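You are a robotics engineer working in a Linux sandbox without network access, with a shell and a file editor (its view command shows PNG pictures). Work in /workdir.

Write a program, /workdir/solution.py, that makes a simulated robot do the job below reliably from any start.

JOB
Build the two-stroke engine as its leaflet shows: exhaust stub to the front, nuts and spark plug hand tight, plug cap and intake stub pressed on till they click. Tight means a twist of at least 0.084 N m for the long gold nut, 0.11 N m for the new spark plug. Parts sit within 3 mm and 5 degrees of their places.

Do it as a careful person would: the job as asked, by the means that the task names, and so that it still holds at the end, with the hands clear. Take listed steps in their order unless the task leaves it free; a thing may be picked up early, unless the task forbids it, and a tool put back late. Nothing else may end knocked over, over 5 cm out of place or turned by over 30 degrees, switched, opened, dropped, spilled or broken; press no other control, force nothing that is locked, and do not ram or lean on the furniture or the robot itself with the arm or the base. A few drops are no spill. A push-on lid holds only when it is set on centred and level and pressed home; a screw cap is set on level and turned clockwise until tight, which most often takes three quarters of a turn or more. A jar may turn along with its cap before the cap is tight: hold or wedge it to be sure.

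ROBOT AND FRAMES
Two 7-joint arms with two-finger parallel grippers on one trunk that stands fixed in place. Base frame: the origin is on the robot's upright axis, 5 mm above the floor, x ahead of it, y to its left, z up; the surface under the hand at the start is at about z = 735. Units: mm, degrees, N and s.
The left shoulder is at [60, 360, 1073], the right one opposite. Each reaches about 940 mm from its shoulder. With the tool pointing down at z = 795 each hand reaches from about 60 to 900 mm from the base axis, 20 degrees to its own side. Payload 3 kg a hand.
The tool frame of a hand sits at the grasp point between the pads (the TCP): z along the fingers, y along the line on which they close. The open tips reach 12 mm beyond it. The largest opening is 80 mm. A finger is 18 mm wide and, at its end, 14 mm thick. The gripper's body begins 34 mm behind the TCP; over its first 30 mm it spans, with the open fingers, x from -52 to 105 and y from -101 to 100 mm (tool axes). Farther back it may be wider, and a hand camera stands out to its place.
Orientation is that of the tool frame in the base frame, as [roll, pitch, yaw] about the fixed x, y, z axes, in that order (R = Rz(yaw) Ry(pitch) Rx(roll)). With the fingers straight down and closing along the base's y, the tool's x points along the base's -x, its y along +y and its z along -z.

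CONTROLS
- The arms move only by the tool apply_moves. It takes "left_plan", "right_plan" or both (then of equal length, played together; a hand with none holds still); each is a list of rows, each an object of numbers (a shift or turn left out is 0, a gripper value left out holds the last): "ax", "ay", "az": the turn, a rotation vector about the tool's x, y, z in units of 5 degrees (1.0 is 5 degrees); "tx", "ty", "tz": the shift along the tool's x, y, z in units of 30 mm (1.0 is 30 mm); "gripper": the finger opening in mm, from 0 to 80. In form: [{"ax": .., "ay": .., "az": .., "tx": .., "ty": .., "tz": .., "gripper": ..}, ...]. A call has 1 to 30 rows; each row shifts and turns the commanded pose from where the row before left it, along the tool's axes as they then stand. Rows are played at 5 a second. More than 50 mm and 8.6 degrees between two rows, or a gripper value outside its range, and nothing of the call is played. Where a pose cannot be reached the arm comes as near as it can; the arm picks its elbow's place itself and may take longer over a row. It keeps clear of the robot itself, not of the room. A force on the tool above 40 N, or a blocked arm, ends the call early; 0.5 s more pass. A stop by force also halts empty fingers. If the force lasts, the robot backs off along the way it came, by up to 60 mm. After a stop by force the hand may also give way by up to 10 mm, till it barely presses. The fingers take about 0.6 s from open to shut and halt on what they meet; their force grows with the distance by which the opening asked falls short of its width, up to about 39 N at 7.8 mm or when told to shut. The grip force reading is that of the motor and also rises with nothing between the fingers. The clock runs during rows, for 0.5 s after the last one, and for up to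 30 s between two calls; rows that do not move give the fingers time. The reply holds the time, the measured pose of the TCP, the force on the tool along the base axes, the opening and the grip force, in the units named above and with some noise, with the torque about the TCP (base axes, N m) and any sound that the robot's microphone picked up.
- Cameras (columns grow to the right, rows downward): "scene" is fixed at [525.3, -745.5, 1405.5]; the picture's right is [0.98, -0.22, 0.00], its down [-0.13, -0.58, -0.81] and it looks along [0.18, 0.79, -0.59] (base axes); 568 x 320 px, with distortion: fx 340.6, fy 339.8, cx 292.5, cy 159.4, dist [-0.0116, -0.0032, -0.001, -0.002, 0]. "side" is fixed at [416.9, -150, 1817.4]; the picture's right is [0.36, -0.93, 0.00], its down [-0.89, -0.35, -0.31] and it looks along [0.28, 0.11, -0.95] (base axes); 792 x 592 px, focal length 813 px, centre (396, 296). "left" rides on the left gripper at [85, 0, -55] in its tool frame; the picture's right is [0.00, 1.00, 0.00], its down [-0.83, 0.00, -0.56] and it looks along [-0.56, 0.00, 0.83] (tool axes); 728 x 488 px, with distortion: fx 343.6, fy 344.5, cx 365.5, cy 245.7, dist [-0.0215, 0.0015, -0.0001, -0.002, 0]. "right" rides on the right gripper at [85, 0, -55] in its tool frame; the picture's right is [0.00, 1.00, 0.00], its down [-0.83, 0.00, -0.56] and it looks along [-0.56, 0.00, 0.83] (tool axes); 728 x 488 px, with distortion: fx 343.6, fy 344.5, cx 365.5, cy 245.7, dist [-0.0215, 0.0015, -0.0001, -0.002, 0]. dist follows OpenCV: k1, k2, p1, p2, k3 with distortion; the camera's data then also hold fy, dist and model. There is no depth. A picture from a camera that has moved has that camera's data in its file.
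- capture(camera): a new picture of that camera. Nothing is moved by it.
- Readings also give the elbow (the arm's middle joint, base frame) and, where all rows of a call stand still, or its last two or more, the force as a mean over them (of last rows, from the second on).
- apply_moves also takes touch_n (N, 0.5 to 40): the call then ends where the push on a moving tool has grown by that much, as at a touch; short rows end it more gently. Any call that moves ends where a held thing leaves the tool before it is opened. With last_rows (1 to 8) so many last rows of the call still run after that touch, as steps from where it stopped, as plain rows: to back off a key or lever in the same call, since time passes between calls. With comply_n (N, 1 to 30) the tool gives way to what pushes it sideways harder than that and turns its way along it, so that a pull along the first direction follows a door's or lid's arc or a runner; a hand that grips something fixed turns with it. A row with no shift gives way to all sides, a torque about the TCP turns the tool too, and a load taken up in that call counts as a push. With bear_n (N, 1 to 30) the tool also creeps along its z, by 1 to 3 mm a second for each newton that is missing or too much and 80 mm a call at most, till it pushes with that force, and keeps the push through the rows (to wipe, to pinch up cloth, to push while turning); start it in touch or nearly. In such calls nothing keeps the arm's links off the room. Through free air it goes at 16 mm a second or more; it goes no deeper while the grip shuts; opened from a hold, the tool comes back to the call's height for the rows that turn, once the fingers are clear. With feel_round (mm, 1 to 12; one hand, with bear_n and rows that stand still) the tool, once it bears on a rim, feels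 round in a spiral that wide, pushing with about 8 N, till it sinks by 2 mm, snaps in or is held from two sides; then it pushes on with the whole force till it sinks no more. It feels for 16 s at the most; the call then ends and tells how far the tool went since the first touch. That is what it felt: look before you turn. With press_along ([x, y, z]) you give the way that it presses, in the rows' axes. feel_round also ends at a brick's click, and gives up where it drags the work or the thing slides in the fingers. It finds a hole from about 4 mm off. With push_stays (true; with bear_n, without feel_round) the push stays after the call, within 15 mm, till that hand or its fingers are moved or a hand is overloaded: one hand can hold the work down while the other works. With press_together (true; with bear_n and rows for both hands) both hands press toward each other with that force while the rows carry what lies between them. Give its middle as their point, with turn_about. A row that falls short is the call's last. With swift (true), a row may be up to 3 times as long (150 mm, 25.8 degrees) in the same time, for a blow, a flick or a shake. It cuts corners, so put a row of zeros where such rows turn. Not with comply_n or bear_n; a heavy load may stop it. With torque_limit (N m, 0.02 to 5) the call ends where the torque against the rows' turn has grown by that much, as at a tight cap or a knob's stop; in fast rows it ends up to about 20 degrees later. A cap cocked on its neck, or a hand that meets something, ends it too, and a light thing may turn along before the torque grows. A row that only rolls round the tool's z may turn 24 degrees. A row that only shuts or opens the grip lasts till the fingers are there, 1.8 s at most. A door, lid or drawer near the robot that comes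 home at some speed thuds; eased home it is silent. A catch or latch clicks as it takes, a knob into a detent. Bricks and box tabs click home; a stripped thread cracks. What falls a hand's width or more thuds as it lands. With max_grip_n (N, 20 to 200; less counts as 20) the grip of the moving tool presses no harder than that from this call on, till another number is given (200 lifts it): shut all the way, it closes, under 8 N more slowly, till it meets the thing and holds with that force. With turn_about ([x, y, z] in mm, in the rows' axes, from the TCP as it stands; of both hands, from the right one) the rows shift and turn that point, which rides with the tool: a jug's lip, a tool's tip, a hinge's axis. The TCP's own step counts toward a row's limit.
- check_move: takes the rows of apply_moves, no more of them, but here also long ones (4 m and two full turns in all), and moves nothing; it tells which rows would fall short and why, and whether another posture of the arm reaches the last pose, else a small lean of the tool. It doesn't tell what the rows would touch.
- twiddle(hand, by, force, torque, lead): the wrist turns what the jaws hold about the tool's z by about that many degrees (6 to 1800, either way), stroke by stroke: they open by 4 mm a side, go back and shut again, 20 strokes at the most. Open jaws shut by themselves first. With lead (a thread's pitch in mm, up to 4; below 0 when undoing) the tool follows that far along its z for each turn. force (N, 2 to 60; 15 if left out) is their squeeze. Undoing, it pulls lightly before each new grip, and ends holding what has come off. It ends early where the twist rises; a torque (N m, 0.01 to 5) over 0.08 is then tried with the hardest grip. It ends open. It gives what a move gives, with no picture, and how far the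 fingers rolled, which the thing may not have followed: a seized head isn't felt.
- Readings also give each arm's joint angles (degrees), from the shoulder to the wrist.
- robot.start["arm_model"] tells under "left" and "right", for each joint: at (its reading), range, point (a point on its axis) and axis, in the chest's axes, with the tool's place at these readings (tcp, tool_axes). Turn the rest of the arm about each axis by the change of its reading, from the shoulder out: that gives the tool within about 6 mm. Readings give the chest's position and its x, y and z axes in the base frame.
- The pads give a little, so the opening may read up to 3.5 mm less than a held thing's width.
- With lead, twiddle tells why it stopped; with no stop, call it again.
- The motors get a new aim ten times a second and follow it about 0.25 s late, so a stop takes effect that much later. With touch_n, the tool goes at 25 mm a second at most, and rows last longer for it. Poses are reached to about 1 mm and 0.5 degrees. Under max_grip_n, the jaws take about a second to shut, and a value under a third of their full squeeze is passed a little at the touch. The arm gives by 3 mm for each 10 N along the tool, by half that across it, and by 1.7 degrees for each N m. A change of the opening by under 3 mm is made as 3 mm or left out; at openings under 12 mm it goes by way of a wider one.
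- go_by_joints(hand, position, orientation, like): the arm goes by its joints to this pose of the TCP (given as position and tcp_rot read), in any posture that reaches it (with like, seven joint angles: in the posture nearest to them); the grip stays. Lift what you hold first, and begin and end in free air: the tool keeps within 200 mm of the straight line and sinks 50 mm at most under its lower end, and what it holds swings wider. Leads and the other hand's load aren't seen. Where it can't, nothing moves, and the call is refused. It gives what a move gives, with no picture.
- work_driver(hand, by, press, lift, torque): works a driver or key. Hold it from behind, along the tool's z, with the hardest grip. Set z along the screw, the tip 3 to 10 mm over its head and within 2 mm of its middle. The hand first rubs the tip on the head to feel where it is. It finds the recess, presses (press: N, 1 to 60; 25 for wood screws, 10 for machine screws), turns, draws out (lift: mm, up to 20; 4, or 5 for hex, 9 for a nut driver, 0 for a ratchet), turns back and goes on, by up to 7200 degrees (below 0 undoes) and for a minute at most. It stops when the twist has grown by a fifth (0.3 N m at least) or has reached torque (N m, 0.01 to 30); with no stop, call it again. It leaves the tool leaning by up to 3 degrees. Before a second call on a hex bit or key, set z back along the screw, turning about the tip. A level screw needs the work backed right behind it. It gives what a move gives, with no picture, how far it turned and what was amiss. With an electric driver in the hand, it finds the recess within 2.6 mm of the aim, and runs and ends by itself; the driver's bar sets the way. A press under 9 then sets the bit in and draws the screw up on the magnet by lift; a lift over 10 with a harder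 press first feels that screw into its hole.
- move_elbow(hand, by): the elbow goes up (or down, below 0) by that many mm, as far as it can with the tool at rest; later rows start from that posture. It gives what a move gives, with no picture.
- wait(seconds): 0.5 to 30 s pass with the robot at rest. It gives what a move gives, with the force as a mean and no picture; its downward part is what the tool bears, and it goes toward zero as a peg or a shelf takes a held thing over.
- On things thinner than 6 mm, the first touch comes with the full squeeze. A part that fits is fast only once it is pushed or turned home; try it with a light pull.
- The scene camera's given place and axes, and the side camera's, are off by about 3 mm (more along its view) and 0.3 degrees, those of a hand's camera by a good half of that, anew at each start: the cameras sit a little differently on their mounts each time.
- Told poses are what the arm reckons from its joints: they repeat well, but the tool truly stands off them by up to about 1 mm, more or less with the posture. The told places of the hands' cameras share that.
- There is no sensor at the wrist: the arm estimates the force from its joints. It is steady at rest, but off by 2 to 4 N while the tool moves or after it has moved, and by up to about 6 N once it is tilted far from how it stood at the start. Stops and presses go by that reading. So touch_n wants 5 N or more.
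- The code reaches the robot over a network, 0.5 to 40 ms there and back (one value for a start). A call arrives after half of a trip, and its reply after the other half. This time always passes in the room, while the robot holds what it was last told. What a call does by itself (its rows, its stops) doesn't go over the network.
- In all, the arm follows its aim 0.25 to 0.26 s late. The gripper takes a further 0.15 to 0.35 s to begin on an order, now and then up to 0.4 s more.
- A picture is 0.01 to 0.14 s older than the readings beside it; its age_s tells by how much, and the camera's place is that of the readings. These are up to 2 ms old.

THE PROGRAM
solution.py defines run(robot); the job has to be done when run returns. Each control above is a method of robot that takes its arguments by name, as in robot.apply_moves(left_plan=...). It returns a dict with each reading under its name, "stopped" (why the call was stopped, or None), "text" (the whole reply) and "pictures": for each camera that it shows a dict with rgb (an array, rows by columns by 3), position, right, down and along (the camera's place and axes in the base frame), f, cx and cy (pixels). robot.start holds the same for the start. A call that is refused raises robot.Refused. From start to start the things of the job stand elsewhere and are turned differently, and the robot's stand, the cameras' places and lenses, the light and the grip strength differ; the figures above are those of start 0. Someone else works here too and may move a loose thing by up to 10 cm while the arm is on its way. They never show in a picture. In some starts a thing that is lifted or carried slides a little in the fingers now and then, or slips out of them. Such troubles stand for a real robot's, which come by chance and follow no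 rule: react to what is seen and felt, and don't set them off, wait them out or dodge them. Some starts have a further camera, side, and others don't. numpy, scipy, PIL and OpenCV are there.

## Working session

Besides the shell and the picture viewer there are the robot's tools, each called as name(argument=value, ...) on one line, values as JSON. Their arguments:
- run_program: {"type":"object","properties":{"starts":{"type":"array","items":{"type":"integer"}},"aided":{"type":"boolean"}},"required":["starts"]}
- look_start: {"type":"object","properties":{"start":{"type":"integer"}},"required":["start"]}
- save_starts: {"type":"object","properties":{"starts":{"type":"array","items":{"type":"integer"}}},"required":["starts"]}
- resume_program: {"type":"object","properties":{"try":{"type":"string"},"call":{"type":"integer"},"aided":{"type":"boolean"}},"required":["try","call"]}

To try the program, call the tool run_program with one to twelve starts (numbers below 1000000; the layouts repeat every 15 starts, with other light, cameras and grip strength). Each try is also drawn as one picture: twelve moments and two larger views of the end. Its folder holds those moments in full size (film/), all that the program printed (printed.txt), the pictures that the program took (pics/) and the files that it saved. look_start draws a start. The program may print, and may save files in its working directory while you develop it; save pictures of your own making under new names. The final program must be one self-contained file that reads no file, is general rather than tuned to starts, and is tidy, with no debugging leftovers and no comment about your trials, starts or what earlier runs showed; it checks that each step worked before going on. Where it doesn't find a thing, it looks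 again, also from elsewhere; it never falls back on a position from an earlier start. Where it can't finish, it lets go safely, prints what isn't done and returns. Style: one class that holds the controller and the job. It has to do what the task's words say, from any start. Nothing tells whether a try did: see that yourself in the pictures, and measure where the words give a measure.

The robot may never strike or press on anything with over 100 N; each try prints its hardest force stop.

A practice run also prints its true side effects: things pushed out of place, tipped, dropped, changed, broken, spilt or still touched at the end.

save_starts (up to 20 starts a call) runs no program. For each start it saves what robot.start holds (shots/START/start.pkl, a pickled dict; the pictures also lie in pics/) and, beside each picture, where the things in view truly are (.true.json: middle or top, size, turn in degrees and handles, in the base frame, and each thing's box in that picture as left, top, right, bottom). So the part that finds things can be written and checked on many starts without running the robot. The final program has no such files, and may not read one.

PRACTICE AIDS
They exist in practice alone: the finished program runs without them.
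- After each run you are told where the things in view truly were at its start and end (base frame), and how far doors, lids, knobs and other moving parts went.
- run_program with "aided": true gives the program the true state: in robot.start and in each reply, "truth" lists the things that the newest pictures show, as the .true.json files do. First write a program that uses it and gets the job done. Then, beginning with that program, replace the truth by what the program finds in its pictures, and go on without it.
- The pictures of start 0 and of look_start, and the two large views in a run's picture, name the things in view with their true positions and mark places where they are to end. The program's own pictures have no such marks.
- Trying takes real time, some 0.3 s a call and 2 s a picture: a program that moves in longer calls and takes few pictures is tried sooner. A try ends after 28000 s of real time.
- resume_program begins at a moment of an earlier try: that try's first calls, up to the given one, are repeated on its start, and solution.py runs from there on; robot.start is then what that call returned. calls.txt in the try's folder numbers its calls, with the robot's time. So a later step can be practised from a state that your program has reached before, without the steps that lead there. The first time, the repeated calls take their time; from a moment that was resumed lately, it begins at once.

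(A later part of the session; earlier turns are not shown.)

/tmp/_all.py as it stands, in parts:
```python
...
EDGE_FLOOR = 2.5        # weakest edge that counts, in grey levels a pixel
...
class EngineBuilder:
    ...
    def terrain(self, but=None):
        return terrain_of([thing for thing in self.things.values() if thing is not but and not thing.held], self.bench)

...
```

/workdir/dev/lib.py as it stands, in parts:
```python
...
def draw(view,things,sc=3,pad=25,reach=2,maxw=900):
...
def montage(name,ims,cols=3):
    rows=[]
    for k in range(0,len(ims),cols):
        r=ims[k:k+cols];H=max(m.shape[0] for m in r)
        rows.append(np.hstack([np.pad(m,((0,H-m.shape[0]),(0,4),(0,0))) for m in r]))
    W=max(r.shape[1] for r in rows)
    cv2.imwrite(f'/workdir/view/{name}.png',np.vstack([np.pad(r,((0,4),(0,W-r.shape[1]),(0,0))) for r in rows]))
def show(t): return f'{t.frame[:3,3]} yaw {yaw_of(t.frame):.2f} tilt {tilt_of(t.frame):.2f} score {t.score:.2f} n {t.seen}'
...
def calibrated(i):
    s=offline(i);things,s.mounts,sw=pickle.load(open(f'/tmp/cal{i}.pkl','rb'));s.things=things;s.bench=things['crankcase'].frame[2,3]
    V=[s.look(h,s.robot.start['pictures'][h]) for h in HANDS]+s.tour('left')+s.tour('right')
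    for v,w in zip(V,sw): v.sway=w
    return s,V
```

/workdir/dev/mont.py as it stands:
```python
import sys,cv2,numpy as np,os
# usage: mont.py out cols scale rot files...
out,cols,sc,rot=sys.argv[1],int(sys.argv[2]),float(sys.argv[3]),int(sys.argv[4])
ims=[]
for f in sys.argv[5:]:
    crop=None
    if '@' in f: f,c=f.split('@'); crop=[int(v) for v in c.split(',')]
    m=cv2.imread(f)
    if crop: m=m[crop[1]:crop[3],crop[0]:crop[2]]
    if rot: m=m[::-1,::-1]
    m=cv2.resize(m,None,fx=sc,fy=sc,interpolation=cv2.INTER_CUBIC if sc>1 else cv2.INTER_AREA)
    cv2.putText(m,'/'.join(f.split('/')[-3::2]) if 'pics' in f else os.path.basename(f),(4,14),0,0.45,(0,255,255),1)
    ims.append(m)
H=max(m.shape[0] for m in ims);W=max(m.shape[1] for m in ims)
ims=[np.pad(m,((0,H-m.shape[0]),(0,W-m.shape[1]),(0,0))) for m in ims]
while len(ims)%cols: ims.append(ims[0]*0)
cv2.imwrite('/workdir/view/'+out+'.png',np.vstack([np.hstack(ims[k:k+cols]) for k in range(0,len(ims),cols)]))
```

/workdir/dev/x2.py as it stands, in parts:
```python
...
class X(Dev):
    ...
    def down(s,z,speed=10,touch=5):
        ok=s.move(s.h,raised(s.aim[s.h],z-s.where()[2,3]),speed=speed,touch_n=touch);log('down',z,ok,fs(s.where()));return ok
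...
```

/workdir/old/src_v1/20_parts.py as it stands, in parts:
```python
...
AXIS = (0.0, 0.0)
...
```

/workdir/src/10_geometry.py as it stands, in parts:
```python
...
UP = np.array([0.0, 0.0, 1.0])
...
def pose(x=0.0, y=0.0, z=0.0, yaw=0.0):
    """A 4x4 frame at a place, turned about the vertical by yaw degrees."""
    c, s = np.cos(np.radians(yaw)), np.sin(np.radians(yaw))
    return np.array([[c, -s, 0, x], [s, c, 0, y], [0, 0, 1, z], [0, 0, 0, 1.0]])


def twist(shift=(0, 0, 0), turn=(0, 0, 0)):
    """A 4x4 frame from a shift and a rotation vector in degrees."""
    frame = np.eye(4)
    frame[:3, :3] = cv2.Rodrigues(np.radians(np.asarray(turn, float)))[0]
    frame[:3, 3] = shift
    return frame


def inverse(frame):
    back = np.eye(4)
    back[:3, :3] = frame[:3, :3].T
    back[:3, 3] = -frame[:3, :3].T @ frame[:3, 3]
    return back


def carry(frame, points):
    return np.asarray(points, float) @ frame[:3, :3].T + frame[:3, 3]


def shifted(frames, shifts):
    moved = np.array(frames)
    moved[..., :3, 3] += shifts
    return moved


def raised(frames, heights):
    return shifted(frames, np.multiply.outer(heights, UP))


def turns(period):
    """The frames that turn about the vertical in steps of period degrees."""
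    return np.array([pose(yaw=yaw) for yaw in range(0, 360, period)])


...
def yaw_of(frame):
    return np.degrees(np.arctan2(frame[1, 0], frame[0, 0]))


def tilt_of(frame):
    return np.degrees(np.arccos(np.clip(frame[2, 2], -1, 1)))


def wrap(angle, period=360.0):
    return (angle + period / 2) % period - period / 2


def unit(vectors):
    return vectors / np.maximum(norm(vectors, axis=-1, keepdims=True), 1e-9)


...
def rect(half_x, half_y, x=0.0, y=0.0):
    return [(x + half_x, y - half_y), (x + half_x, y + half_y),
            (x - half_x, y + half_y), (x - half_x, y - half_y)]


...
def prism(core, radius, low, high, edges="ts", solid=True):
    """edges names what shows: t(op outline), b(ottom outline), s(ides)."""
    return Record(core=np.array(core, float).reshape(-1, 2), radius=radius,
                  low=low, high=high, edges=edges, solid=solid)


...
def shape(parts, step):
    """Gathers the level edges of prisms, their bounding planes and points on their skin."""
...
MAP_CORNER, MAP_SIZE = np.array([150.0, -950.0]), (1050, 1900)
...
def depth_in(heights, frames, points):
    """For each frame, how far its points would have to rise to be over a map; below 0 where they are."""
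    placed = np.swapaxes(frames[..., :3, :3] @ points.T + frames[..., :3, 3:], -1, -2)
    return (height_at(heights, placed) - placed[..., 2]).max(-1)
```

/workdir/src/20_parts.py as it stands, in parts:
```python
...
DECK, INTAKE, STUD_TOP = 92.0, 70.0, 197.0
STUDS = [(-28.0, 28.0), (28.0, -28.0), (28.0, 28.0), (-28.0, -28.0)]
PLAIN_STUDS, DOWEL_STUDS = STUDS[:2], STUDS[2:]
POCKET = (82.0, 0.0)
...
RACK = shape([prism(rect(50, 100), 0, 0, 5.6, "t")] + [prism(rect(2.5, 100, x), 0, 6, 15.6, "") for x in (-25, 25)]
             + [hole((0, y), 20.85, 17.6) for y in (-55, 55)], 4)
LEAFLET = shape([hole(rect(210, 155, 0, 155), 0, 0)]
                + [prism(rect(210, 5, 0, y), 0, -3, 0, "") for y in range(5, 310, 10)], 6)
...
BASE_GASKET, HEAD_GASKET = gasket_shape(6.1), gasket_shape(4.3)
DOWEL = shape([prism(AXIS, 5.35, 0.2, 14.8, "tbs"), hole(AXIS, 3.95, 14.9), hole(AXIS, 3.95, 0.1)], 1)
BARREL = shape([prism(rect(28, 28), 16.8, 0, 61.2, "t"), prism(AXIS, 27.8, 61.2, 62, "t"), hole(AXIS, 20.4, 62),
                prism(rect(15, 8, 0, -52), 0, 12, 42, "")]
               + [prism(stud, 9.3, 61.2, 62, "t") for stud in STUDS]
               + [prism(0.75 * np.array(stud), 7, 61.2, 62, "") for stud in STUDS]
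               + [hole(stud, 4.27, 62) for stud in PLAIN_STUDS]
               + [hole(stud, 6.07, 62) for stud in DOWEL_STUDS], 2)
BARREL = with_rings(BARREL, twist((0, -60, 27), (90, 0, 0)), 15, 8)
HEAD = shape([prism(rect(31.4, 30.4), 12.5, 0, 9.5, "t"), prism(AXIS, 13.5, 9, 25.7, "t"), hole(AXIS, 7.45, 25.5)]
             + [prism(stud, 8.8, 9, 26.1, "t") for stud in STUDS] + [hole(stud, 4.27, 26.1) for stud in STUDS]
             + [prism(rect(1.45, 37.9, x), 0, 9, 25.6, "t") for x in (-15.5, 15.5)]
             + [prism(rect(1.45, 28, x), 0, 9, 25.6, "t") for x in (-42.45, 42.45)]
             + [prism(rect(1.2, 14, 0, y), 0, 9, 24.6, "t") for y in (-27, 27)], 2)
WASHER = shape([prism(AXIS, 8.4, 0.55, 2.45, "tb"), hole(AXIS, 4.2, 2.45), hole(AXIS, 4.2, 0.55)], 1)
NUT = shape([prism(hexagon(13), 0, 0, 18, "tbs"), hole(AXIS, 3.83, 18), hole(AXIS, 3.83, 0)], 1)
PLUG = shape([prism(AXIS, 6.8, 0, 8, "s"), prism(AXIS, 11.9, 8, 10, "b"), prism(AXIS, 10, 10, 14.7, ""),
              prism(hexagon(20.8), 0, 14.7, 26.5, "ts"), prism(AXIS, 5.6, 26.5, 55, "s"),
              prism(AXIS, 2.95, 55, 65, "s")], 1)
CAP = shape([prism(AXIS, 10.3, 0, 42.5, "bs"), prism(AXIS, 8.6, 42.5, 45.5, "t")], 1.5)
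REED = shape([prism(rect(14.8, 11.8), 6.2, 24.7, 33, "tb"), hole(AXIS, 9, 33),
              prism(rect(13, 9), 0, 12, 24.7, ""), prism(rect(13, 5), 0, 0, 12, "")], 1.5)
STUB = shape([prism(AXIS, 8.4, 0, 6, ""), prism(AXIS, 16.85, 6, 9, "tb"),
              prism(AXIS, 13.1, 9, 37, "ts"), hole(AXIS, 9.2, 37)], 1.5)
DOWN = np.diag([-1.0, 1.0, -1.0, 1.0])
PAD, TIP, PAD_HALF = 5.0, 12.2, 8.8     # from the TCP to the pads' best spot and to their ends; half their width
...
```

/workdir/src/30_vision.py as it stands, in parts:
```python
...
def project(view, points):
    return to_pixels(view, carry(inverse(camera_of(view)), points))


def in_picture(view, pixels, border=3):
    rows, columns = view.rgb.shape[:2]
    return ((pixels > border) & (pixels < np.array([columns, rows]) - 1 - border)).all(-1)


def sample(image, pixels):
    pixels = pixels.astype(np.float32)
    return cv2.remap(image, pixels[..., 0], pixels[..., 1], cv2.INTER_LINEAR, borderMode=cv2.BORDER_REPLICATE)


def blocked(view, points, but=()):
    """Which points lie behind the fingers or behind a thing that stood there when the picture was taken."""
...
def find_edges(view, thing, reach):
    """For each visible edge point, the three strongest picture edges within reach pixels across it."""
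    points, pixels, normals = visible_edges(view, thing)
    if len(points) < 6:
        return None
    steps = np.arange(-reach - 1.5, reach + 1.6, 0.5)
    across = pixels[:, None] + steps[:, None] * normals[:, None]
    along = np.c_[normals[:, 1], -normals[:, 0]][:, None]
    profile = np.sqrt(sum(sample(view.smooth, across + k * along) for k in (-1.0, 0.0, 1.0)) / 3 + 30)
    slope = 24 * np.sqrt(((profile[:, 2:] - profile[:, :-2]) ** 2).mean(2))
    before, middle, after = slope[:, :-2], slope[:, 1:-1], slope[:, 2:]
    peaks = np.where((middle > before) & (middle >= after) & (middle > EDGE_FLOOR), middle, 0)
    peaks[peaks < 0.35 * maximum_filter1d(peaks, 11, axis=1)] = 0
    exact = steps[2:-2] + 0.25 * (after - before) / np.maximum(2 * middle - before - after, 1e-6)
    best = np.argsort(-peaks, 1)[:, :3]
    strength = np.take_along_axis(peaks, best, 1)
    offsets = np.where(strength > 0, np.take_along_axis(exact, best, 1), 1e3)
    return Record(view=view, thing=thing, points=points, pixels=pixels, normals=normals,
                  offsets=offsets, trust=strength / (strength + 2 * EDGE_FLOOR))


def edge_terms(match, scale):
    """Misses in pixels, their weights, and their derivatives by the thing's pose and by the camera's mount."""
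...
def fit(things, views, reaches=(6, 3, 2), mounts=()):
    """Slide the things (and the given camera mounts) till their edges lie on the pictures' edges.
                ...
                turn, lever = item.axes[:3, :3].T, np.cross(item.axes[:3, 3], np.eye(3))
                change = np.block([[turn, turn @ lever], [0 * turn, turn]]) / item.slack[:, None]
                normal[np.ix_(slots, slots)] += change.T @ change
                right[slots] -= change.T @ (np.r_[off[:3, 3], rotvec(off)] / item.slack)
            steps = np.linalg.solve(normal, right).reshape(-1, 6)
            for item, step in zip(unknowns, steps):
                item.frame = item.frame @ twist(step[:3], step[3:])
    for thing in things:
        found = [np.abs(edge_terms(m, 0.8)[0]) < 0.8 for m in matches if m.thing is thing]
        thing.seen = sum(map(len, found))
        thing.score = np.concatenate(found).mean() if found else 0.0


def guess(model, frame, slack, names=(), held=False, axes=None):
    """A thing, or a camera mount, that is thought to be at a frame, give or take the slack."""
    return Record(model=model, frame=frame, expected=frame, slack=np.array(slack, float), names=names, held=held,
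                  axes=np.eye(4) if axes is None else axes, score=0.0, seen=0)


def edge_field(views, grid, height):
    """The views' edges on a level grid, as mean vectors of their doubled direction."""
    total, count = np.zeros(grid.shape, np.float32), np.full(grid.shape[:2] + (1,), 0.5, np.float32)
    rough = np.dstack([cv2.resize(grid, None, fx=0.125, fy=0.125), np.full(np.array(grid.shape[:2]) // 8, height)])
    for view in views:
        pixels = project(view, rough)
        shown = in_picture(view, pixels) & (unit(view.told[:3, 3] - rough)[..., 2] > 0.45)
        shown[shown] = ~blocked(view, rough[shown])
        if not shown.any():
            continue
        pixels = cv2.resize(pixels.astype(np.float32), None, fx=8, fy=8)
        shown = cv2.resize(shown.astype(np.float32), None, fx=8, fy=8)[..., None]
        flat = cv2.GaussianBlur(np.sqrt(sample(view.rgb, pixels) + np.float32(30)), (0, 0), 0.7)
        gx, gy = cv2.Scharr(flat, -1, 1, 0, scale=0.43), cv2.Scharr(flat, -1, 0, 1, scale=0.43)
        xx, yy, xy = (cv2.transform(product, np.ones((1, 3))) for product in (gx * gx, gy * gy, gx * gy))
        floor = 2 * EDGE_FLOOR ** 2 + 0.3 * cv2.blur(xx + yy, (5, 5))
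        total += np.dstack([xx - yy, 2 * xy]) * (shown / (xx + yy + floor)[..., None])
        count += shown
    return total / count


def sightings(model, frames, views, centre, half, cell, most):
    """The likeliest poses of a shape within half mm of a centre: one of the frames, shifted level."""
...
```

View /workdir/view/l.png

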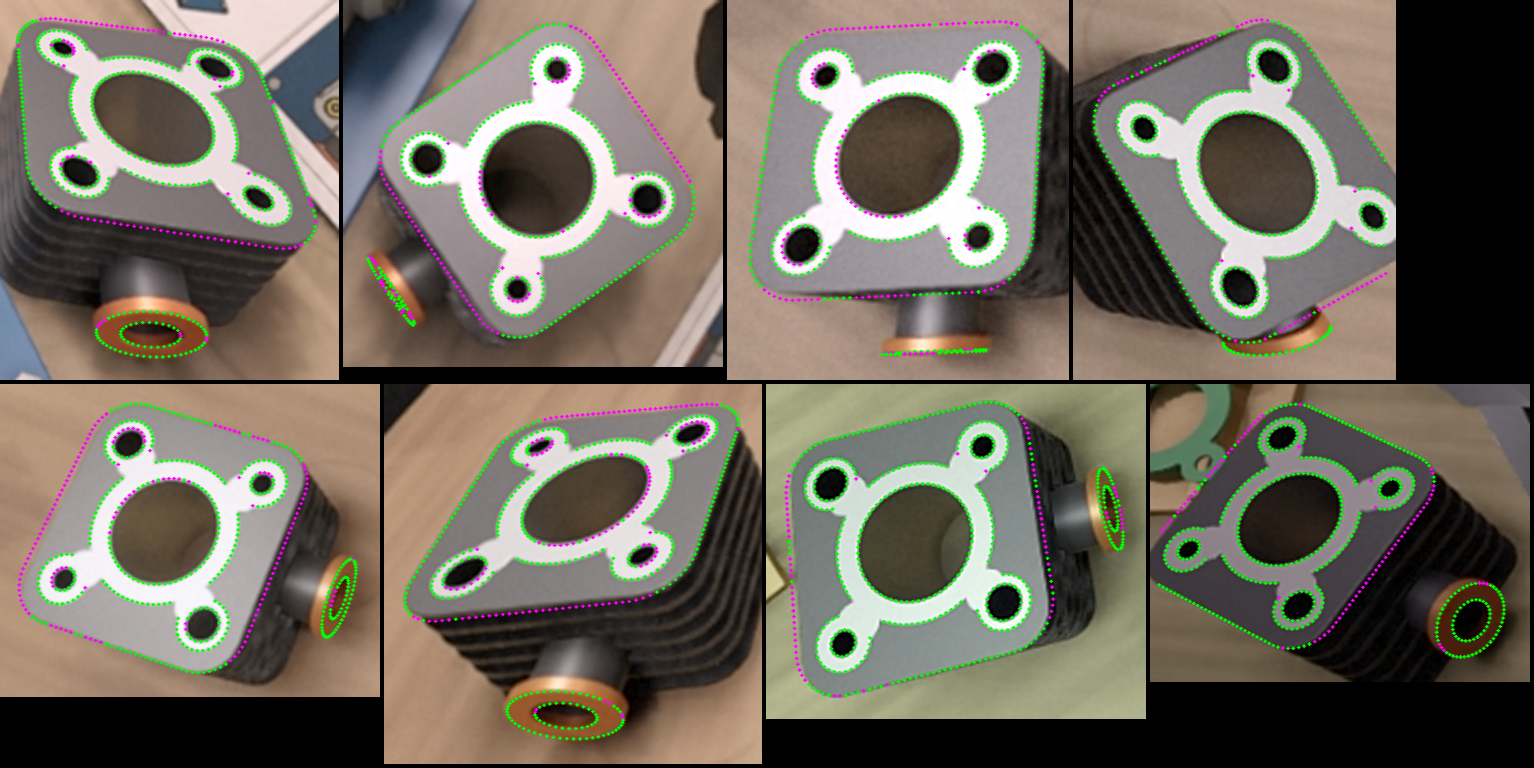

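```bash
cd /workdir && python3 - <<'EOF'
p='src/20_parts.py'; s=open(p).read()
s=s.replace('twist((0, -60, 27), (90, 0, 0)), 15, 8)','twist((0, -61.5, 26), (90, 0, 0)), 16.6, 9)').replace('prism(rect(15, 8, 0, -52), 0, 12, 42, "")','prism(rect(15, 8, 0, -53), 0, 11, 41, "")').replace('prism(rect(28, 28), 16.8, 0, 61.2, "t")','prism(rect(28, 28), 16.5, 0, 61.2, "t")')
open(p,'w').write(s)
p='src/30_vision.py'; s=open(p).read()
s=s.replace('''def edge_field(''','''def resting(model, frame, slack, names=()):
    """A guess whose slack runs along the room's axes, about the thing's middle."""
    return guess(model, frame, slack, names, axes=inverse(frame) @ twist(carry(frame, model.middle)))


def best_views(views, point, count, but=()):
    """The views that show a point from nearest by and most from above."""
    def rank(view):
        ray = view.told[:3, 3] - point
        return norm(ray) / (0.5 + unit(ray)[2])

    return sorted((view for view in views if in_picture(view, project(view, point), 12)
                   and not blocked(view, point[None], but)[0]), key=rank)[:count]


def edge_field(''')
open(p,'w').write(s)
EOF
cat > src/40_kinds.py <<'EOF'
# ------------------------------------------------------------------- steps

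ROUND = 15              # the step in which the turns of a round part are tried
LEANS = (0, 12, -12, 24, -24, 35, -35, 45, -45, 54, -54)


def grips(width, zone, height, spots=((0, 0, 0),), pitches=LEANS, rolls=(0,), spare=12.0, cost=0.0):
    """Ways to hold a part that is so wide between the heights of a zone: tool poses in the part's frame.

    The pads take it at a height and at one of the spots (x, y, yaw), leaning by a pitch about their
    closing line. A hand that is rolled as it takes a light part tips the part into line with its pads.
    """
    def tool(x, y, yaw, pitch, roll):
        return (pose(x, y, height, yaw) @ DOWN @ twist(turn=(roll, 0, 0)) @ twist(turn=(0, pitch, 0))
                @ twist((0, 0, -PAD)))

    return [Record(taking=tool(*spot, pitch, roll), frame=tool(*spot, pitch, 0), width=width, opening=width + spare,
                   zone=np.linspace((*spot[:2], zone[0]), (*spot[:2], zone[1]), 21),
                   cost=cost + (min(abs(pitch), 60) / 18) ** 2 + (roll / 7) ** 2)
            for spot in spots for pitch in pitches for roll in rolls]


def kind(label, model, holds, period, base, seat, mouth, drop, tumbles=(), two_ended=False, squeeze=200,
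         lead=None, pressed=False):
    """A kind of part. It looks the same every period degrees, and if two-ended also upside down.

    Its foot belongs at the height seat on its base, and meets its guide at the height mouth. It may be let go
    up to drop mm above the seat. tumbles are the turns in which it can lie when it has fallen over.
    """
    likes = turns(period)
    if two_ended:
        flip = twist(model.middle) @ twist(turn=(180, 0, 0)) @ pose(yaw=90 * (period == 180)) @ twist(-model.middle)
        likes = np.concatenate([likes, flip @ likes])
    upright = turns(6)[:1 if period == ROUND else period // 6]
    fallen = [frame for turn in tumbles for frame in turns(9)[:20 if two_ended else 40] @ twist(turn=turn)]
    fallen = [raised(frame, -carry(frame, model.skin)[:, 2].min()) for frame in fallen]
    return Record(label=label, model=model, grips=holds, period=period, likes=likes, base=base, seat=seat, mouth=mouth,
                  drop=drop, upright=upright, rests=np.array([*upright, *fallen]), squeeze=squeeze, lead=lead,
                  pressed=pressed, seat_turns=turns(ROUND if lead else period))


GASKET_GRIPS = grips(64, (0, 2), 4.5, [(0, 0, 0), (0, 0, 90)], LEANS[:7])
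BARREL_SPOTS = [(32.7 * x, 32.7 * y, 90 * x * x + flip)
                for flip in (0, 180) for x, y in ((1, 0), (-1, 0), (0, 1), (0, -1))]
KINDS = {
    "dowel": kind("dowel", DOWEL, grips(10.5, (0, 15), 11, rolls=(0, 12, -12), spare=10), ROUND,
                  "crankcase", DECK - 4.5, STUD_TOP, 95, [(90, 0, 0)], two_ended=True),
    "green": kind("green base gasket", BASE_GASKET, GASKET_GRIPS, 180,
                  "crankcase", DECK, STUD_TOP, 95, two_ended=True, squeeze=20),
    "barrel": kind("cylinder barrel", BARREL, grips(26.5, (45, 61), 57, BARREL_SPOTS, LEANS[:5]), 360,
                   "crankcase", DECK + 2, STUD_TOP, 14),
    "copper": kind("copper head gasket", HEAD_GASKET, GASKET_GRIPS, 180,
                   "crankcase", DECK + 63.5, STUD_TOP, 32, two_ended=True, squeeze=20),
    "head": kind("head", HEAD, grips(34, (10, 25.5), 20, [(0, 0, 90)], LEANS[:7], spare=10), 180,
                 "crankcase", DECK + 65.3, STUD_TOP, 8),
    "washer": kind("washer", WASHER, grips(16.5, (0.5, 2.5), 5), ROUND,
                   "crankcase", DECK + 91.5, STUD_TOP, 8, two_ended=True),
    "nut": kind("long gold nut", NUT, grips(13, (0, 18), 12, [(0, 0, 30)]), 60,
                "crankcase", DECK + 100.6, STUD_TOP, 0, [(0, 90, 0)], two_ended=True, lead=1.0),
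    "plug": kind("spark plug", PLUG, grips(11.2, (28, 55), 42, spare=16), 60,
                 "head", 20.7, 25.7, 0, [(0, 97, 0)], lead=1.25),
    "cap": kind("plug cap", CAP, grips(20.6, (8, 42), 30), ROUND,
                "plug", 36, 66, 0, [(90, 0, 0)], pressed=True),
    "reed": kind("reed valve", REED, grips(36, (24.7, 33), 33) + grips(42, (24.7, 33), 33, [(0, 0, 90)]), 180,
                 "crankcase", INTAKE - 24.7, INTAKE, 8, [(62, 0, 0), (0, 72, 0)]),
    "stub": kind("intake stub", STUB, grips(26.2, (11, 37), 27), ROUND,
                 "reed", 27, 33, 0, [(97, 0, 0)], pressed=True),
}
STEPS = ([("dowel", stud) for stud in DOWEL_STUDS] + [(name, AXIS) for name in ("green", "barrel", "copper", "head")]
         + [(name, stud) for name in ("washer", "nut") for stud in STUDS]
         + [("plug", AXIS), ("cap", AXIS), ("reed", POCKET), ("stub", AXIS)])
HOLDERS = {"green": ("rack", [(0, -55, 15.6)]), "copper": ("rack", [(0, 55, 15.6)]),
           "washer": ("board", [(x, -40, 23) for x in (-75, -25, 25, 75)]),
           "nut": ("board", [(x, -92, 14) for x in (-75, -25, 25, 75)]),
           "plug": ("board", [(25, 20, 6.5)]), "cap": ("board", [(72, 75, 14)]), "stub": ("board", [(0, 85, 8.7)]),
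           "reed": ("board", [(-68, 85.2, 5)])}


EOF
python3 - <<'EOF'
p='/workdir/src/55_survey.py'; s=open(p).read()
s+='''    def register(self, name, thing, views):
        thing.names, self.things[name] = (name,), thing
        for view in views:
            view.blockers = [entry for entry in view.blockers if entry[0] != name] + [(name, thing.model, thing.frame)]

    def find_fixture(self, model, lean, views, place, reaches):
        """The best fit of a board or the like near a place in the crankcase's frame, turned much like it."""
        case = self.things["crankcase"].frame
        frames = [pose(0, 0, self.bench, yaw_of(case) + yaw) @ lean for yaw in range(-39, 40, 3)]
        found = [resting(model, frame, [20, 20, 1, 0.003, 0.003, 5])
                 for _, frame in sightings(model, frames, views, carry(case, place)[:2], (220, 220), 2.5, 4)]
        for thing in found:
            fit([thing], views, reaches)
        return max(found, key=lambda thing: thing.score, default=None)

    def match(self, part, frame, views, reaches=(5, 3, 2), names=()):
        """A part of a kind, fitted to the views from a frame on."""
        upright = tilt_of(frame) < 20
        thing = resting(part.model, frame, [4, 4, 0.3, 0.02, 0.02, 0.01 if upright and part.period == ROUND else 4], names)
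        thing.kind = part
        fit([thing], best_views(views, carry(frame, part.model.middle) + 3 * UP, 4, names), reaches)
        return thing

    def candidates(self, part, views, centre, half, rests):
        """Parts of a kind that may be resting on the bench or on a known thing, within half mm of a centre."""
        heights, found = self.terrain()[0], []
        cell = float(np.clip(part.model.radius / 20, 1.0, 2.0))
        for level in np.unique(heights[::5, ::5]):
            places = 5 * np.argwhere(heights[::5, ::5] == level) + MAP_CORNER
            places = places[(np.abs(places - centre) <= half).all(1)]
            if len(places) < 60 or level > self.bench + 20:
                continue
            low, high = places.min(0), places.max(0)
            seen = sightings(part.model, raised(rests, level), views, (low + high) / 2, (high - low) / 2, cell, 12)
            found += [(score, frame) for score, frame in seen
                      if abs(depth_in(heights, frame, 0.8 * part.model.skin + 0.2 * part.model.middle)) < 8]
        found = [self.match(part, frame, views) for _, frame in sorted(found, key=lambda entry: -entry[0])[:8]]
        return sorted(found, key=lambda thing: -thing.score)

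'''
open(p,'w').write(s)
EOF
cat > /tmp/f1.py <<'EOF'
exec(open('/workdir/dev/lib.py').read())
def err(s,k,t):
    c=carry(t.frame,t.model.middle);T=[x for x in s.truth if {'head':'finned head','plug':'spark'}.get(k,k) in x['name']]
    if not T: return '?'
    x=min(T,key=lambda x:norm(c-x['centre']));d=norm(c-x['centre'])
    return f'{d:.0f}'+(f'/{wrap(yaw_of(t.frame)-x["yaw"],t.kind.period):.0f}' if t.kind.period>60 and d<30 else '')
for i in map(int,sys.argv[1:]):
    s,V=calibrated(i);t0=time.time();E=s.things['crankcase'].frame
    for v in V: v.blockers=[b for b in v.blockers if b[0]!='rack']
    s.register('leaflet',s.find_fixture(LEAFLET,twist((0,0,5.5),(60,0,0)),V,(0,210,0),(24,12,6,3)),V)
    s.register('rack',s.find_fixture(RACK,np.eye(4),V,(-330,0,0),(6,3,2)),V)
    out=f'{i} leaf {s.things["leaflet"].score:.2f} rack {s.things["rack"].score:.2f} |'
    for k,(h,P) in HOLDERS.items():
        out+=' '+k
        for j,p in enumerate(P):
            t=s.match(KINDS[k],s.things[h].frame@pose(*p),V);out+=f' {t.score:.2f}'
            if t.score>.55 and k!='reed': s.register(f'{k}{j}',t,V)
    print(out);out='    '
    for k in ('barrel','head','reed','dowel'):
        K=KINDS[k];C=s.candidates(K,V,E[:2,3]+(0,-50),(350,520),K.rests if k=='dowel' else K.upright)
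        out+=f' {k} '+' '.join(f'{t.score:.2f}({err(s,k,t)}{"L"*int(tilt_of(t.frame)>20)})' for t in C[:5 if k=='dowel' else 2])
        if k=='barrel':
            C=[s.match(K,C[0].frame@f,V) for f in turns(90)];out+=' turns '+' '.join(f'{t.score:.2f}({err(s,k,t)})' for t in C);C.sort(key=lambda t:-t.score)
        s.register(k,C[0],V)
    print(out,f'{time.time()-t0:.0f}s')
EOF
export OMP_NUM_THREADS=1; python3 /tmp/f1.py 0 1 2 3 4 5 6 > /tmp/a.txt & python3 /tmp/f1.py 7 8 9 10 11 12 13 14 > /tmp/b.txt; wait; cat /tmp/a.txt /tmp/b.txt
```

```text
0 leaf 1.00 rack 0.94 | green 0.95 copper 0.95 washer 0.81 0.80 0.79 0.81 nut 0.79 0.84 0.82 0.84 plug 0.85 cap 0.91 stub 0.82 reed 0.00
     barrel 0.79(2/-0) 0.28(637) turns 0.79(2/-0) 0.62(13/90) 0.77(18/180) 0.60(12/-90) head 0.96(1/-0) 0.41(31) reed 0.92(0/0) 0.36(476) dowel 0.69(0) 0.63(0) 0.48(29L) 0.48(179L) 0.42(78L) 59s
1 leaf 0.95 rack 0.91 | green 0.93 copper 0.90 washer 0.80 0.81 0.77 0.77 nut 0.79 0.80 0.80 0.80 plug 0.85 cap 0.87 stub 0.75 reed 0.00
     barrel 0.72(2/1) 0.25(515) turns 0.72(2/1) 0.64(12/90) 0.66(18/-180) 0.62(13/-90) head 0.88(1/0) 0.34(32) reed 0.89(1/0) 0.35(460) dowel 0.60(2) 0.55(2) 0.49(506L) 0.45(774L) 0.44(458L) 60s
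2 leaf 0.99 rack 0.94 | green 0.94 copper 0.92 washer 0.77 0.79 0.78 0.76 nut 0.84 0.82 0.88 0.82 plug 0.84 cap 0.91 stub 0.75 reed 0.00
     barrel 0.77(2/0) 0.30(608) turns 0.79(2/0) 0.58(13/90) 0.71(18/-180) 0.61(13/-90) head 0.94(1/0) 0.32(58) reed 0.83(1/-0) 0.30(499) dowel 0.66(1) 0.56(1) 0.55(182L) 0.50(369L) 0.48(113L) 51s
3 leaf 0.97 rack 0.92 | green 0.96 copper 0.89 washer 0.85 0.83 0.88 0.81 nut 0.82 0.82 0.80 0.86 plug 0.84 cap 0.95 stub 0.83 reed 0.00
     barrel 0.61(13/-90) 0.26(28/-35) turns 0.61(13/-90) 0.81(1/-0) 0.64(12/90) 0.74(17/180) head 0.90(0/0) 0.33(36) reed 0.89(1/0) 0.29(385) dowel 0.64(1) 0.62(1) 0.49(164L) 0.45(123L) 0.44(324L) 51s
4 leaf 0.99 rack 0.92 | green 0.96 copper 0.90 washer 0.79 0.76 0.76 0.83 nut 0.82 0.81 0.77 0.78 plug 0.86 cap 0.94 stub 0.83 reed 0.00
     barrel 0.68(18/180) 0.25(499) turns 0.68(18/180) 0.57(12/-90) 0.74(1/-0) 0.59(13/90) head 0.92(1/-0) 0.39(30) reed 0.94(1/0) 0.36(509) dowel 0.57(1) 0.57(1) 0.48(505L) 0.47(504L) 0.40(799L) 47s
5 leaf 0.99 rack 0.86 | green 0.95 copper 0.94 washer 0.84 0.85 0.82 0.87 nut 0.89 0.86 0.82 0.85 plug 0.84 cap 0.96 stub 0.85 reed 0.00
     barrel 0.76(18/-180) 0.31(251) turns 0.76(18/-180) 0.65(13/-90) 0.83(1/0) 0.63(12/90) head 0.92(0/0) 0.32(423) reed 0.83(0/-1) 0.38(506) dowel 0.67(1) 0.61(1) 0.53(131L) 0.45(205L) 0.44(205L) 49s
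6 leaf 0.94 rack 0.92 | green 0.93 copper 0.90 washer 0.82 0.85 0.87 0.87 nut 0.86 0.85 0.84 0.88 plug 0.86 cap 0.98 stub 0.85 reed 0.00
     barrel 0.70(18/179) 0.22(634) turns 0.70(18/179) 0.62(13/-91) 0.72(2/-1) 0.61(13/89) head 0.88(1/0) 0.29(59) reed 0.91(1/0) 0.32(518) dowel 0.80(1) 0.69(1) 0.47(337L) 0.45(121L) 0.43(193L) 52s
7 leaf 0.99 rack 0.94 | green 0.97 copper 0.96 washer 0.78 0.77 0.73 0.74 nut 0.72 0.72 0.70 0.70 plug 0.83 cap 0.94 stub 0.82 reed 0.00
     barrel 0.62(18/-180) 0.30(674) turns 0.62(18/-180) 0.58(13/-90) 0.68(2/0) 0.55(13/90) head 0.94(0/0) 0.31(33) reed 0.96(0/-0) 0.30(218) dowel 0.61(1) 0.60(1) 0.55(255L) 0.54(413L) 0.51(110L) 60s
8 leaf 0.97 rack 0.91 | green 0.95 copper 0.95 washer 0.82 0.84 0.78 0.85 nut 0.86 0.85 0.86 0.87 plug 0.86 cap 0.92 stub 0.77 reed 0.00
     barrel 0.81(1/-0) 0.26(66) turns 0.81(1/-0) 0.62(12/90) 0.74(18/180) 0.61(13/-90) head 0.93(1/0) 0.34(58) reed 0.93(0/1) 0.36(669) dowel 0.71(1) 0.62(0) 0.56(114L) 0.46(206L) 0.45(326L) 57s
9 leaf 0.93 rack 0.92 | green 0.92 copper 0.89 washer 0.76 0.78 0.77 0.75 nut 0.78 0.75 0.75 0.76 plug 0.83 cap 0.85 stub 0.72 reed 0.00
     barrel 0.61(18/180) 0.32(657) turns 0.62(18/180) 0.60(13/-90) 0.66(2/-0) 0.57(13/90) head 0.83(1/0) 0.35(31) reed 0.91(1/-0) 0.34(455) dowel 0.67(1) 0.61(2) 0.54(184L) 0.53(188L) 0.44(201L) 50s
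10 leaf 0.99 rack 0.93 | green 0.96 copper 0.96 washer 0.85 0.84 0.83 0.85 nut 0.82 0.86 0.91 0.86 plug 0.87 cap 0.94 stub 0.79 reed 0.00
     barrel 0.82(1/0) 0.31(697) turns 0.82(1/0) 0.64(13/90) 0.80(18/-180) 0.62(12/-90) head 0.95(1/0) 0.31(58) reed 0.91(0/0) 0.38(452) dowel 0.75(1) 0.73(0) 0.51(154L) 0.49(136L) 0.46(380L) 50s
11 leaf 0.94 rack 0.79 | green 0.94 copper 0.91 washer 0.76 0.73 0.73 0.74 nut 0.69 0.69 0.71 0.63 plug 0.83 cap 0.75 stub 0.75 reed 0.00
     barrel 0.63(17/-180) 0.29(465) turns 0.63(17/-180) 0.57(12/-90) 0.66(1/0) 0.57(13/90) head 0.92(1/0) 0.38(31) reed 0.84(1/0) 0.28(735) dowel 0.77(1) 0.57(306L) 0.56(1) 0.55(42L) 0.49(78L) 50s
12 leaf 0.95 rack 0.91 | green 0.96 copper 0.93 washer 0.80 0.81 0.81 0.83 nut 0.79 0.76 0.77 0.82 plug 0.86 cap 0.95 stub 0.85 reed 0.00
     barrel 0.73(1/-0) 0.27(503) turns 0.74(1/-0) 0.57(12/90) 0.69(17/180) 0.60(12/-90) head 0.94(1/-0) 0.29(27/7) reed 0.98(1/-0) 0.32(603) dowel 0.68(1) 0.67(1) 0.54(100L) 0.54(100L) 0.48(97L) 49s
13 leaf 1.00 rack 0.90 | green 0.94 copper 0.86 washer 0.78 0.80 0.76 0.80 nut 0.87 0.86 0.83 0.81 plug 0.87 cap 0.96 stub 0.85 reed 0.00
     barrel 0.70(17/180) 0.23(309) turns 0.70(17/180) 0.60(11/-90) 0.75(2/-0) 0.59(13/90) head 0.93(1/-0) 0.34(283) reed 0.95(1/-0) 0.34(832) dowel 0.67(1) 0.59(1) 0.44(642L) 0.43(675L) 0.43(607L) 52s
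14 leaf 0.96 rack 0.93 | green 0.97 copper 0.95 washer 0.76 0.68 0.70 0.72 nut 0.68 0.67 0.63 0.65 plug 0.83 cap 0.79 stub 0.76 reed 0.00
     barrel 0.60(13/-90) 0.25(694) turns 0.60(13/-90) 0.76(1/0) 0.61(12/90) 0.71(18/-180) head 0.92(1/-0) 0.39(30) reed 0.82(1/-1) 0.31(415) dowel 0.55(200L) 0.51(530L) 0.51(1) 0.44(476L) 0.44(234L) 49s
```

```bash
cd /workdir && cat > /tmp/f2.py <<'EOF'
exec(open('/workdir/dev/lib.py').read())
import cProfile,pstats
ims=[]
for i in map(int,sys.argv[2:]):
    s,V=calibrated(i);E=s.things['crankcase'].frame
    for v in V: v.blockers=[b for b in v.blockers if b[0]!='rack']
    s.register('leaflet',s.find_fixture(LEAFLET,twist((0,0,5.5),(60,0,0)),V,(0,210,0),(24,12,6,3)),V)
    s.register('rack',s.find_fixture(RACK,np.eye(4),V,(-330,0,0),(6,3,2)),V)
    for k,(h,P) in HOLDERS.items():
        for j,p in enumerate(P):
            t=s.match(KINDS[k],s.things[h].frame@pose(*p),V)
            if t.score>.55 and k!='reed': s.register(f'{k}{j}',t,V)
    for k,w in(('barrel','barrel'),('head','finned head'),('reed','reed')):
        t=[t for t in s.truth if w in t['name']][0];s.register(k,s.match(KINDS[k],pose(*t['centre'][:2],s.bench,t['yaw'])@pose(0,9*(k=='barrel')),V),V)
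    K=KINDS['dowel'];pr=cProfile.Profile();pr.enable();C=s.candidates(K,V,E[:2,3]+(0,-50),(350,520),K.rests)[:4];pr.disable()
    if i==14: pstats.Stats(pr).sort_stats('tottime').print_stats(6);C[3]=max((s.match(K,pose(568,37,s.bench+5.3,y)@twist(turn=(90,0,0))@pose(z=-7.5),V) for y in range(0,180,15)),key=lambda t:t.score);print(show(C[3]))
    for t in C:
        W=best_views(V,t.frame[:3,3]+8*UP,3)
        for v in (W*3)[:3]:
            m=draw(v,[t],6,8);ims.append(cv2.resize(m,(220,220)))
montage(sys.argv[1],ims,6)
EOF
export OMP_NUM_THREADS=1; python3 /tmp/f2.py a 11 & python3 /tmp/f2.py b 14 | grep -v '^$' | cut -c1-130; wait; python3 dev/mont.py l 1 1 0 view/a.png view/b.png
```

```text
         808759 function calls (804799 primitive calls) in 12.491 seconds
   Ordered by: internal time
   List reduced from 250 to 6 due to restriction <6>
   ncalls  tottime  percall  cumtime  percall filename:lineno(function)
     1552    6.275    0.004    6.275    0.004 {filter2D}
   100384    1.418    0.000    1.418    0.000 {method 'reduce' of 'numpy.ufunc' objects}
     4648    1.203    0.000    2.584    0.001 /tmp/_all.py:218(hidden_by)
       46    0.876    0.019    5.536    0.120 /tmp/_all.py:532(edge_field)
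      868    0.679    0.001    0.679    0.001 {remap}
     1160    0.282    0.000    0.282    0.000 {Scharr}
[561.8   34.19 747.75] yaw 109.62 tilt 89.98 score 0.60 n 394
```

View /workdir/view/l.png

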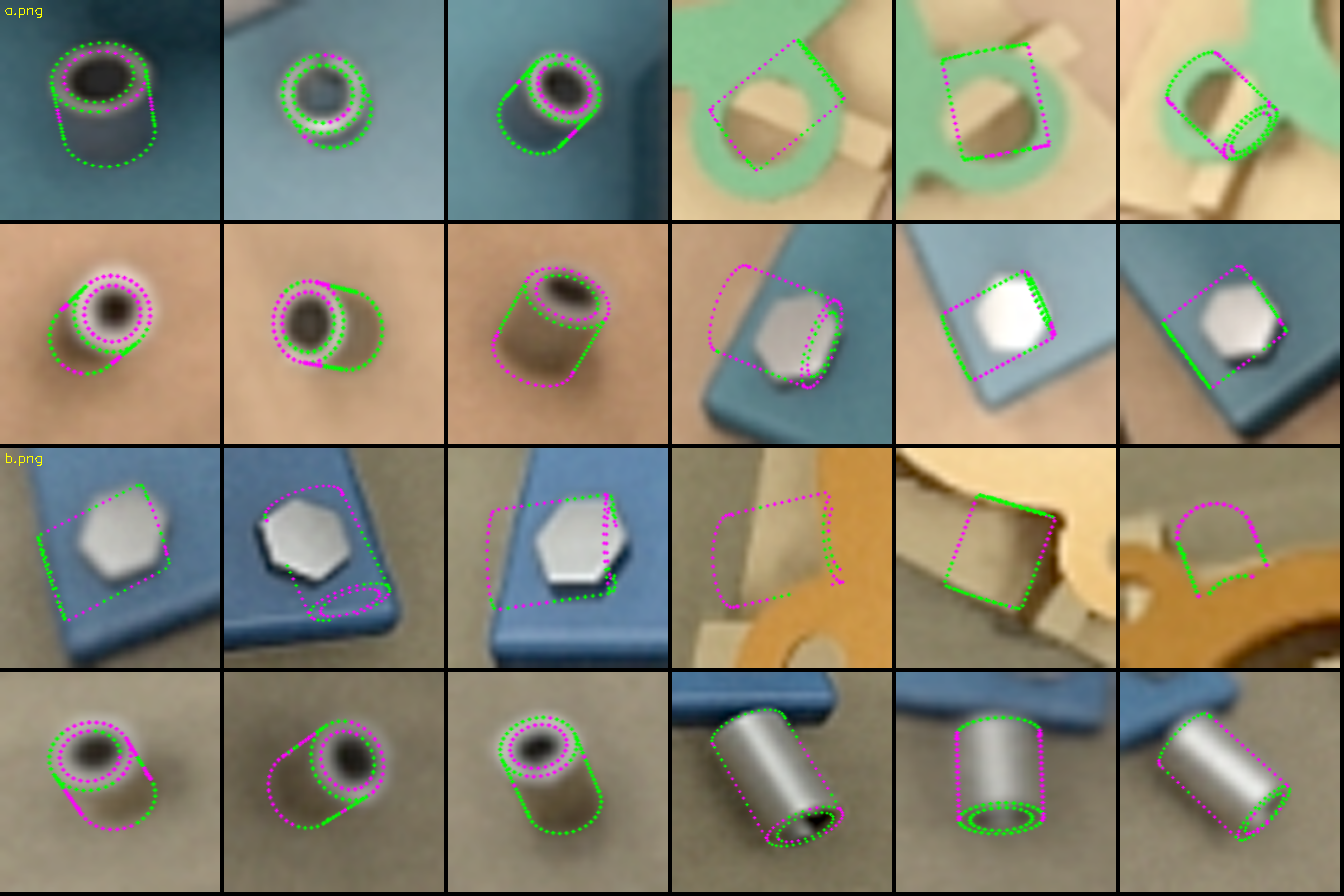

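```bash
cd /workdir && python3 - <<'EOF'
p='src/30_vision.py'; s=open(p).read()
s=s.replace('''    profile = np.sqrt(sum(sample(view.smooth, across + k * along) for k in (-1.0, 0.0, 1.0)) / 3 + 30)
    slope = 24 * np.sqrt(((profile[:, 2:] - profile[:, :-2]) ** 2).mean(2))
''','''    lanes = np.sqrt([sample(view.smooth, across + k * along) + 30 for k in (-1.0, 0.0, 1.0)])
    slope = 24 * np.sqrt(((lanes[:, :, 2:] - lanes[:, :, :-2]).mean(0) ** 2).mean(2))
    askew = 12 * np.sqrt(((lanes[2] - lanes[0]) ** 2).mean(2))[:, 2:-2]
''')
s=s.replace("(middle > EDGE_FLOOR), middle, 0)","(middle > np.maximum(EDGE_FLOOR, 1.7 * askew)), middle, 0)")
s=s.replace("np.abs(edge_terms(m, 0.8)[0]) < 0.8 for m in matches","np.clip(2 - np.abs(edge_terms(m, 0.8)[0]) / 0.8, 0, 1) for m in matches")
open(p,'w').write(s)
p='src/55_survey.py'; s=open(p).read()
s=s.replace('''(high - low) / 2, cell, 12)
            found += [(score, frame) for score, frame in seen
                      if abs(depth_in(heights, frame, 0.8 * part.model.skin + 0.2 * part.model.middle)) < 8]
''','''(high - low) / 2, cell, 40)
            found += [(score, frame) for score, frame in seen if supported(frame)]
''')
s=s.replace('''        cell = float(np.clip(part''','''
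        def supported(frame):
            nearby = shifted(frame, [(x, y, 0) for x in (-2, 2) for y in (-2, 2)])
            return np.abs(depth_in(heights, nearby, part.model.skin)).min() < 1.5

        cell = float(np.clip(part''')
s=s.replace('''        found = [self.match(part, frame, views) for _, frame in sorted(found, key=lambda entry: -entry[0])[:8]]
''','''        self.dbg = sorted(found, key=lambda entry: -entry[0])
        found = [self.match(part, frame, views) for _, frame in sorted(found, key=lambda entry: -entry[0])[:8]]
''')
open(p,'w').write(s)
s=open('/tmp/f1.py').read()
s=s.replace("        if k=='barrel':","""        if k=='dowel': out+=' coarse '+' '.join(f'{a:.2f}'+'*'*int(float(err(s,k,Record(frame=f,model=K.model,kind=K)))<6) for a,f in s.dbg[:9])
        if k=='barrel':""").replace("    print(out);out='    '","    out=(out+'\\n' if i in(11,14) else str(i))")
s=s.replace("for t in C);C.sort","for t in C[::2]);C.sort")
open('/tmp/f1.py','w').write(s)
EOF
export OMP_NUM_THREADS=1; python3 /tmp/f1.py 0 2 7 > /tmp/a.txt & python3 /tmp/f1.py 9 11 14 > /tmp/b.txt; wait; cat /tmp/a.txt /tmp/b.txt
```

```text
Traceback (most recent call last):
  File "/tmp/f1.py", line 20, in <module>
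    K=KINDS[k];C=s.candidates(K,V,E[:2,3]+(0,-50),(350,520),K.rests if k=='dowel' else K.upright)
                 ~~~~~~~~~~~~^^^^^^^^^^^^^^^^^^^^^^^^^^^^^^^^^^^^^^^^^^^^^^^^^^^^^^^^^^^^^^^^^^^^
  File "/tmp/_all.py", line 912, in candidates
    found += [(score, frame) for score, frame in seen if supported(frame)]
                                                         ~~~~~~~~~^^^^^^^
  File "/tmp/_all.py", line 901, in supported
    nearby = shifted(frame, [(x, y, 0) for x in (-2, 2) for y in (-2, 2)])
  File "/tmp/_all.py", line 48, in shifted
    moved[..., :3, 3] += shifts
ValueError: non-broadcastable output operand with shape (3,) doesn't match the broadcast shape (4,3)
Traceback (most recent call last):
  File "/tmp/f1.py", line 20, in <module>
    K=KINDS[k];C=s.candidates(K,V,E[:2,3]+(0,-50),(350,520),K.rests if k=='dowel' else K.upright)
                 ~~~~~~~~~~~~^^^^^^^^^^^^^^^^^^^^^^^^^^^^^^^^^^^^^^^^^^^^^^^^^^^^^^^^^^^^^^^^^^^^
  File "/tmp/_all.py", line 912, in candidates
    found += [(score, frame) for score, frame in seen if supported(frame)]
                                                         ~~~~~~~~~^^^^^^^
  File "/tmp/_all.py", line 901, in supported
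    nearby = shifted(frame, [(x, y, 0) for x in (-2, 2) for y in (-2, 2)])
  File "/tmp/_all.py", line 48, in shifted
    moved[..., :3, 3] += shifts
ValueError: non-broadcastable output operand with shape (3,) doesn't match the broadcast shape (4,3)
```

```bash
cd /workdir && python3 - <<'EOF'
p='src/10_geometry.py'; s=open(p).read()
s=s.replace('''    moved = np.array(frames)
    moved[..., :3, 3] += shifts
    return moved
''','''    change = np.zeros(np.shape(shifts)[:-1] + (4, 4))
    change[..., :3, 3] = shifts
    return frames + change
''')
open(p,'w').write(s)
EOF
export OMP_NUM_THREADS=1; python3 /tmp/f1.py 0 2 7 > /tmp/a.txt & python3 /tmp/f1.py 9 11 14 > /tmp/b.txt; wait; cat /tmp/a.txt /tmp/b.txt
```

```text
0 barrel 0.84(2/-0) 0.29(636) turns 0.84(2/-0) 0.81(18/180) head 0.95(1/-0) 0.37(31) reed 0.93(0/0) 0.34(476) dowel 0.78(0) 0.73(0) 0.55(95L) 0.39(230L) 0.33(197L) coarse 0.46* 0.32* 0.31 0.29 0.29 0.27 0.27 0.27 0.27 50s
2 barrel 0.84(2/0) 0.29(608) turns 0.84(2/0) 0.79(18/-180) head 0.94(1/0) 0.33(58) reed 0.88(1/-0) 0.30(499) dowel 0.72(0) 0.66(1) 0.58(208L) 0.58(209L) 0.45(316L) coarse 0.45* 0.37* 0.29 0.29 0.29 0.28 0.28 0.28 0.27 50s
7 barrel 0.71(18/-180) 0.31(674) turns 0.71(18/-180) 0.77(2/0) head 0.94(0/0) 0.32(27/8) reed 0.96(0/-0) 0.36(597) dowel 0.70(1) 0.69(1) 0.47(413L) 0.43(356L) 0.43(554L) coarse 0.40* 0.36* 0.31 0.29 0.28 0.27 0.27 0.27 0.26 51s
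9 barrel 0.78(18/180) 0.33(667) turns 0.78(18/180) 0.81(2/-0) head 0.91(1/0) 0.33(31) reed 0.92(1/-0) 0.39(473) dowel 0.72(1) 0.70(2) 0.46(428L) 0.40(436L) 0.39(369L) coarse 0.44* 0.37* 0.33 0.30 0.29 0.29 0.29 0.28 0.27 50s
11 leaf 0.97 rack 0.85 | green 0.88 copper 0.86 washer 0.83 0.82 0.81 0.82 nut 0.70 0.69 0.71 0.67 plug 0.80 cap 0.93 stub 0.87 reed 0.00
 barrel 0.75(17/-180) 0.28(466) turns 0.75(17/-180) 0.79(1/0) head 0.92(1/0) 0.38(31) reed 0.89(1/0) 0.28(428) dowel 0.86(1) 0.61(1) 0.47(305L) 0.43(297L) 0.39(233L) coarse 0.42* 0.37* 0.30 0.27 0.27 0.26 0.26 0.26 0.26 50s
14 leaf 0.98 rack 0.92 | green 0.89 copper 0.89 washer 0.86 0.77 0.79 0.83 nut 0.68 0.67 0.64 0.65 plug 0.78 cap 0.94 stub 0.83 reed 0.00
 barrel 0.66(13/-90) 0.27(704) turns 0.66(13/-90) 0.68(12/90) head 0.93(1/-0) 0.38(30) reed 0.87(1/-1) 0.31(450) dowel 0.61(2) 0.47(530L) 0.44(427L) 0.44(562L) 0.43(429L) coarse 0.40* 0.29 0.29 0.29 0.28 0.28 0.28 0.28 0.28 49s
```

```bash
cd /workdir && cat > /tmp/f3.py <<'EOF'
exec(open('/workdir/dev/lib.py').read())
s,V=calibrated(14);K=KINDS['dowel']
print([(round(float(a),2),carry(f,K.model.middle),round(tilt_of(f))) for a,f in sightings(K.model,raised(K.rests,s.bench),V,(568,37),(15,15),1.,4)])
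g=np.dstack(np.meshgrid(568+np.arange(-80,80.),-20+np.arange(-112,112.)));ims=[]
for h in (0,5,9,15):
    F=edge_field(V,g,s.bench+h);hsv=np.dstack([np.degrees(np.arctan2(F[...,1],F[...,0]))%360/2,np.full(F.shape[:2],255),np.clip(norm(F,axis=2)*400,0,255)]).astype(np.uint8)
    ims.append(cv2.resize(cv2.cvtColor(hsv,cv2.COLOR_HSV2BGR),None,fx=2.5,fy=2.5))
montage('l',ims,4)
EOF
python3 /tmp/f3.py
```

```text
[(0.26, array([568.68,  37.4 , 748.16]), 90), (0.21, array([589.41,  36.17, 748.16]), 90), (0.21, array([566.4 ,  41.32, 748.16]), 90), (0.21, array([569.32,  42.87, 748.16]), 90)]
```

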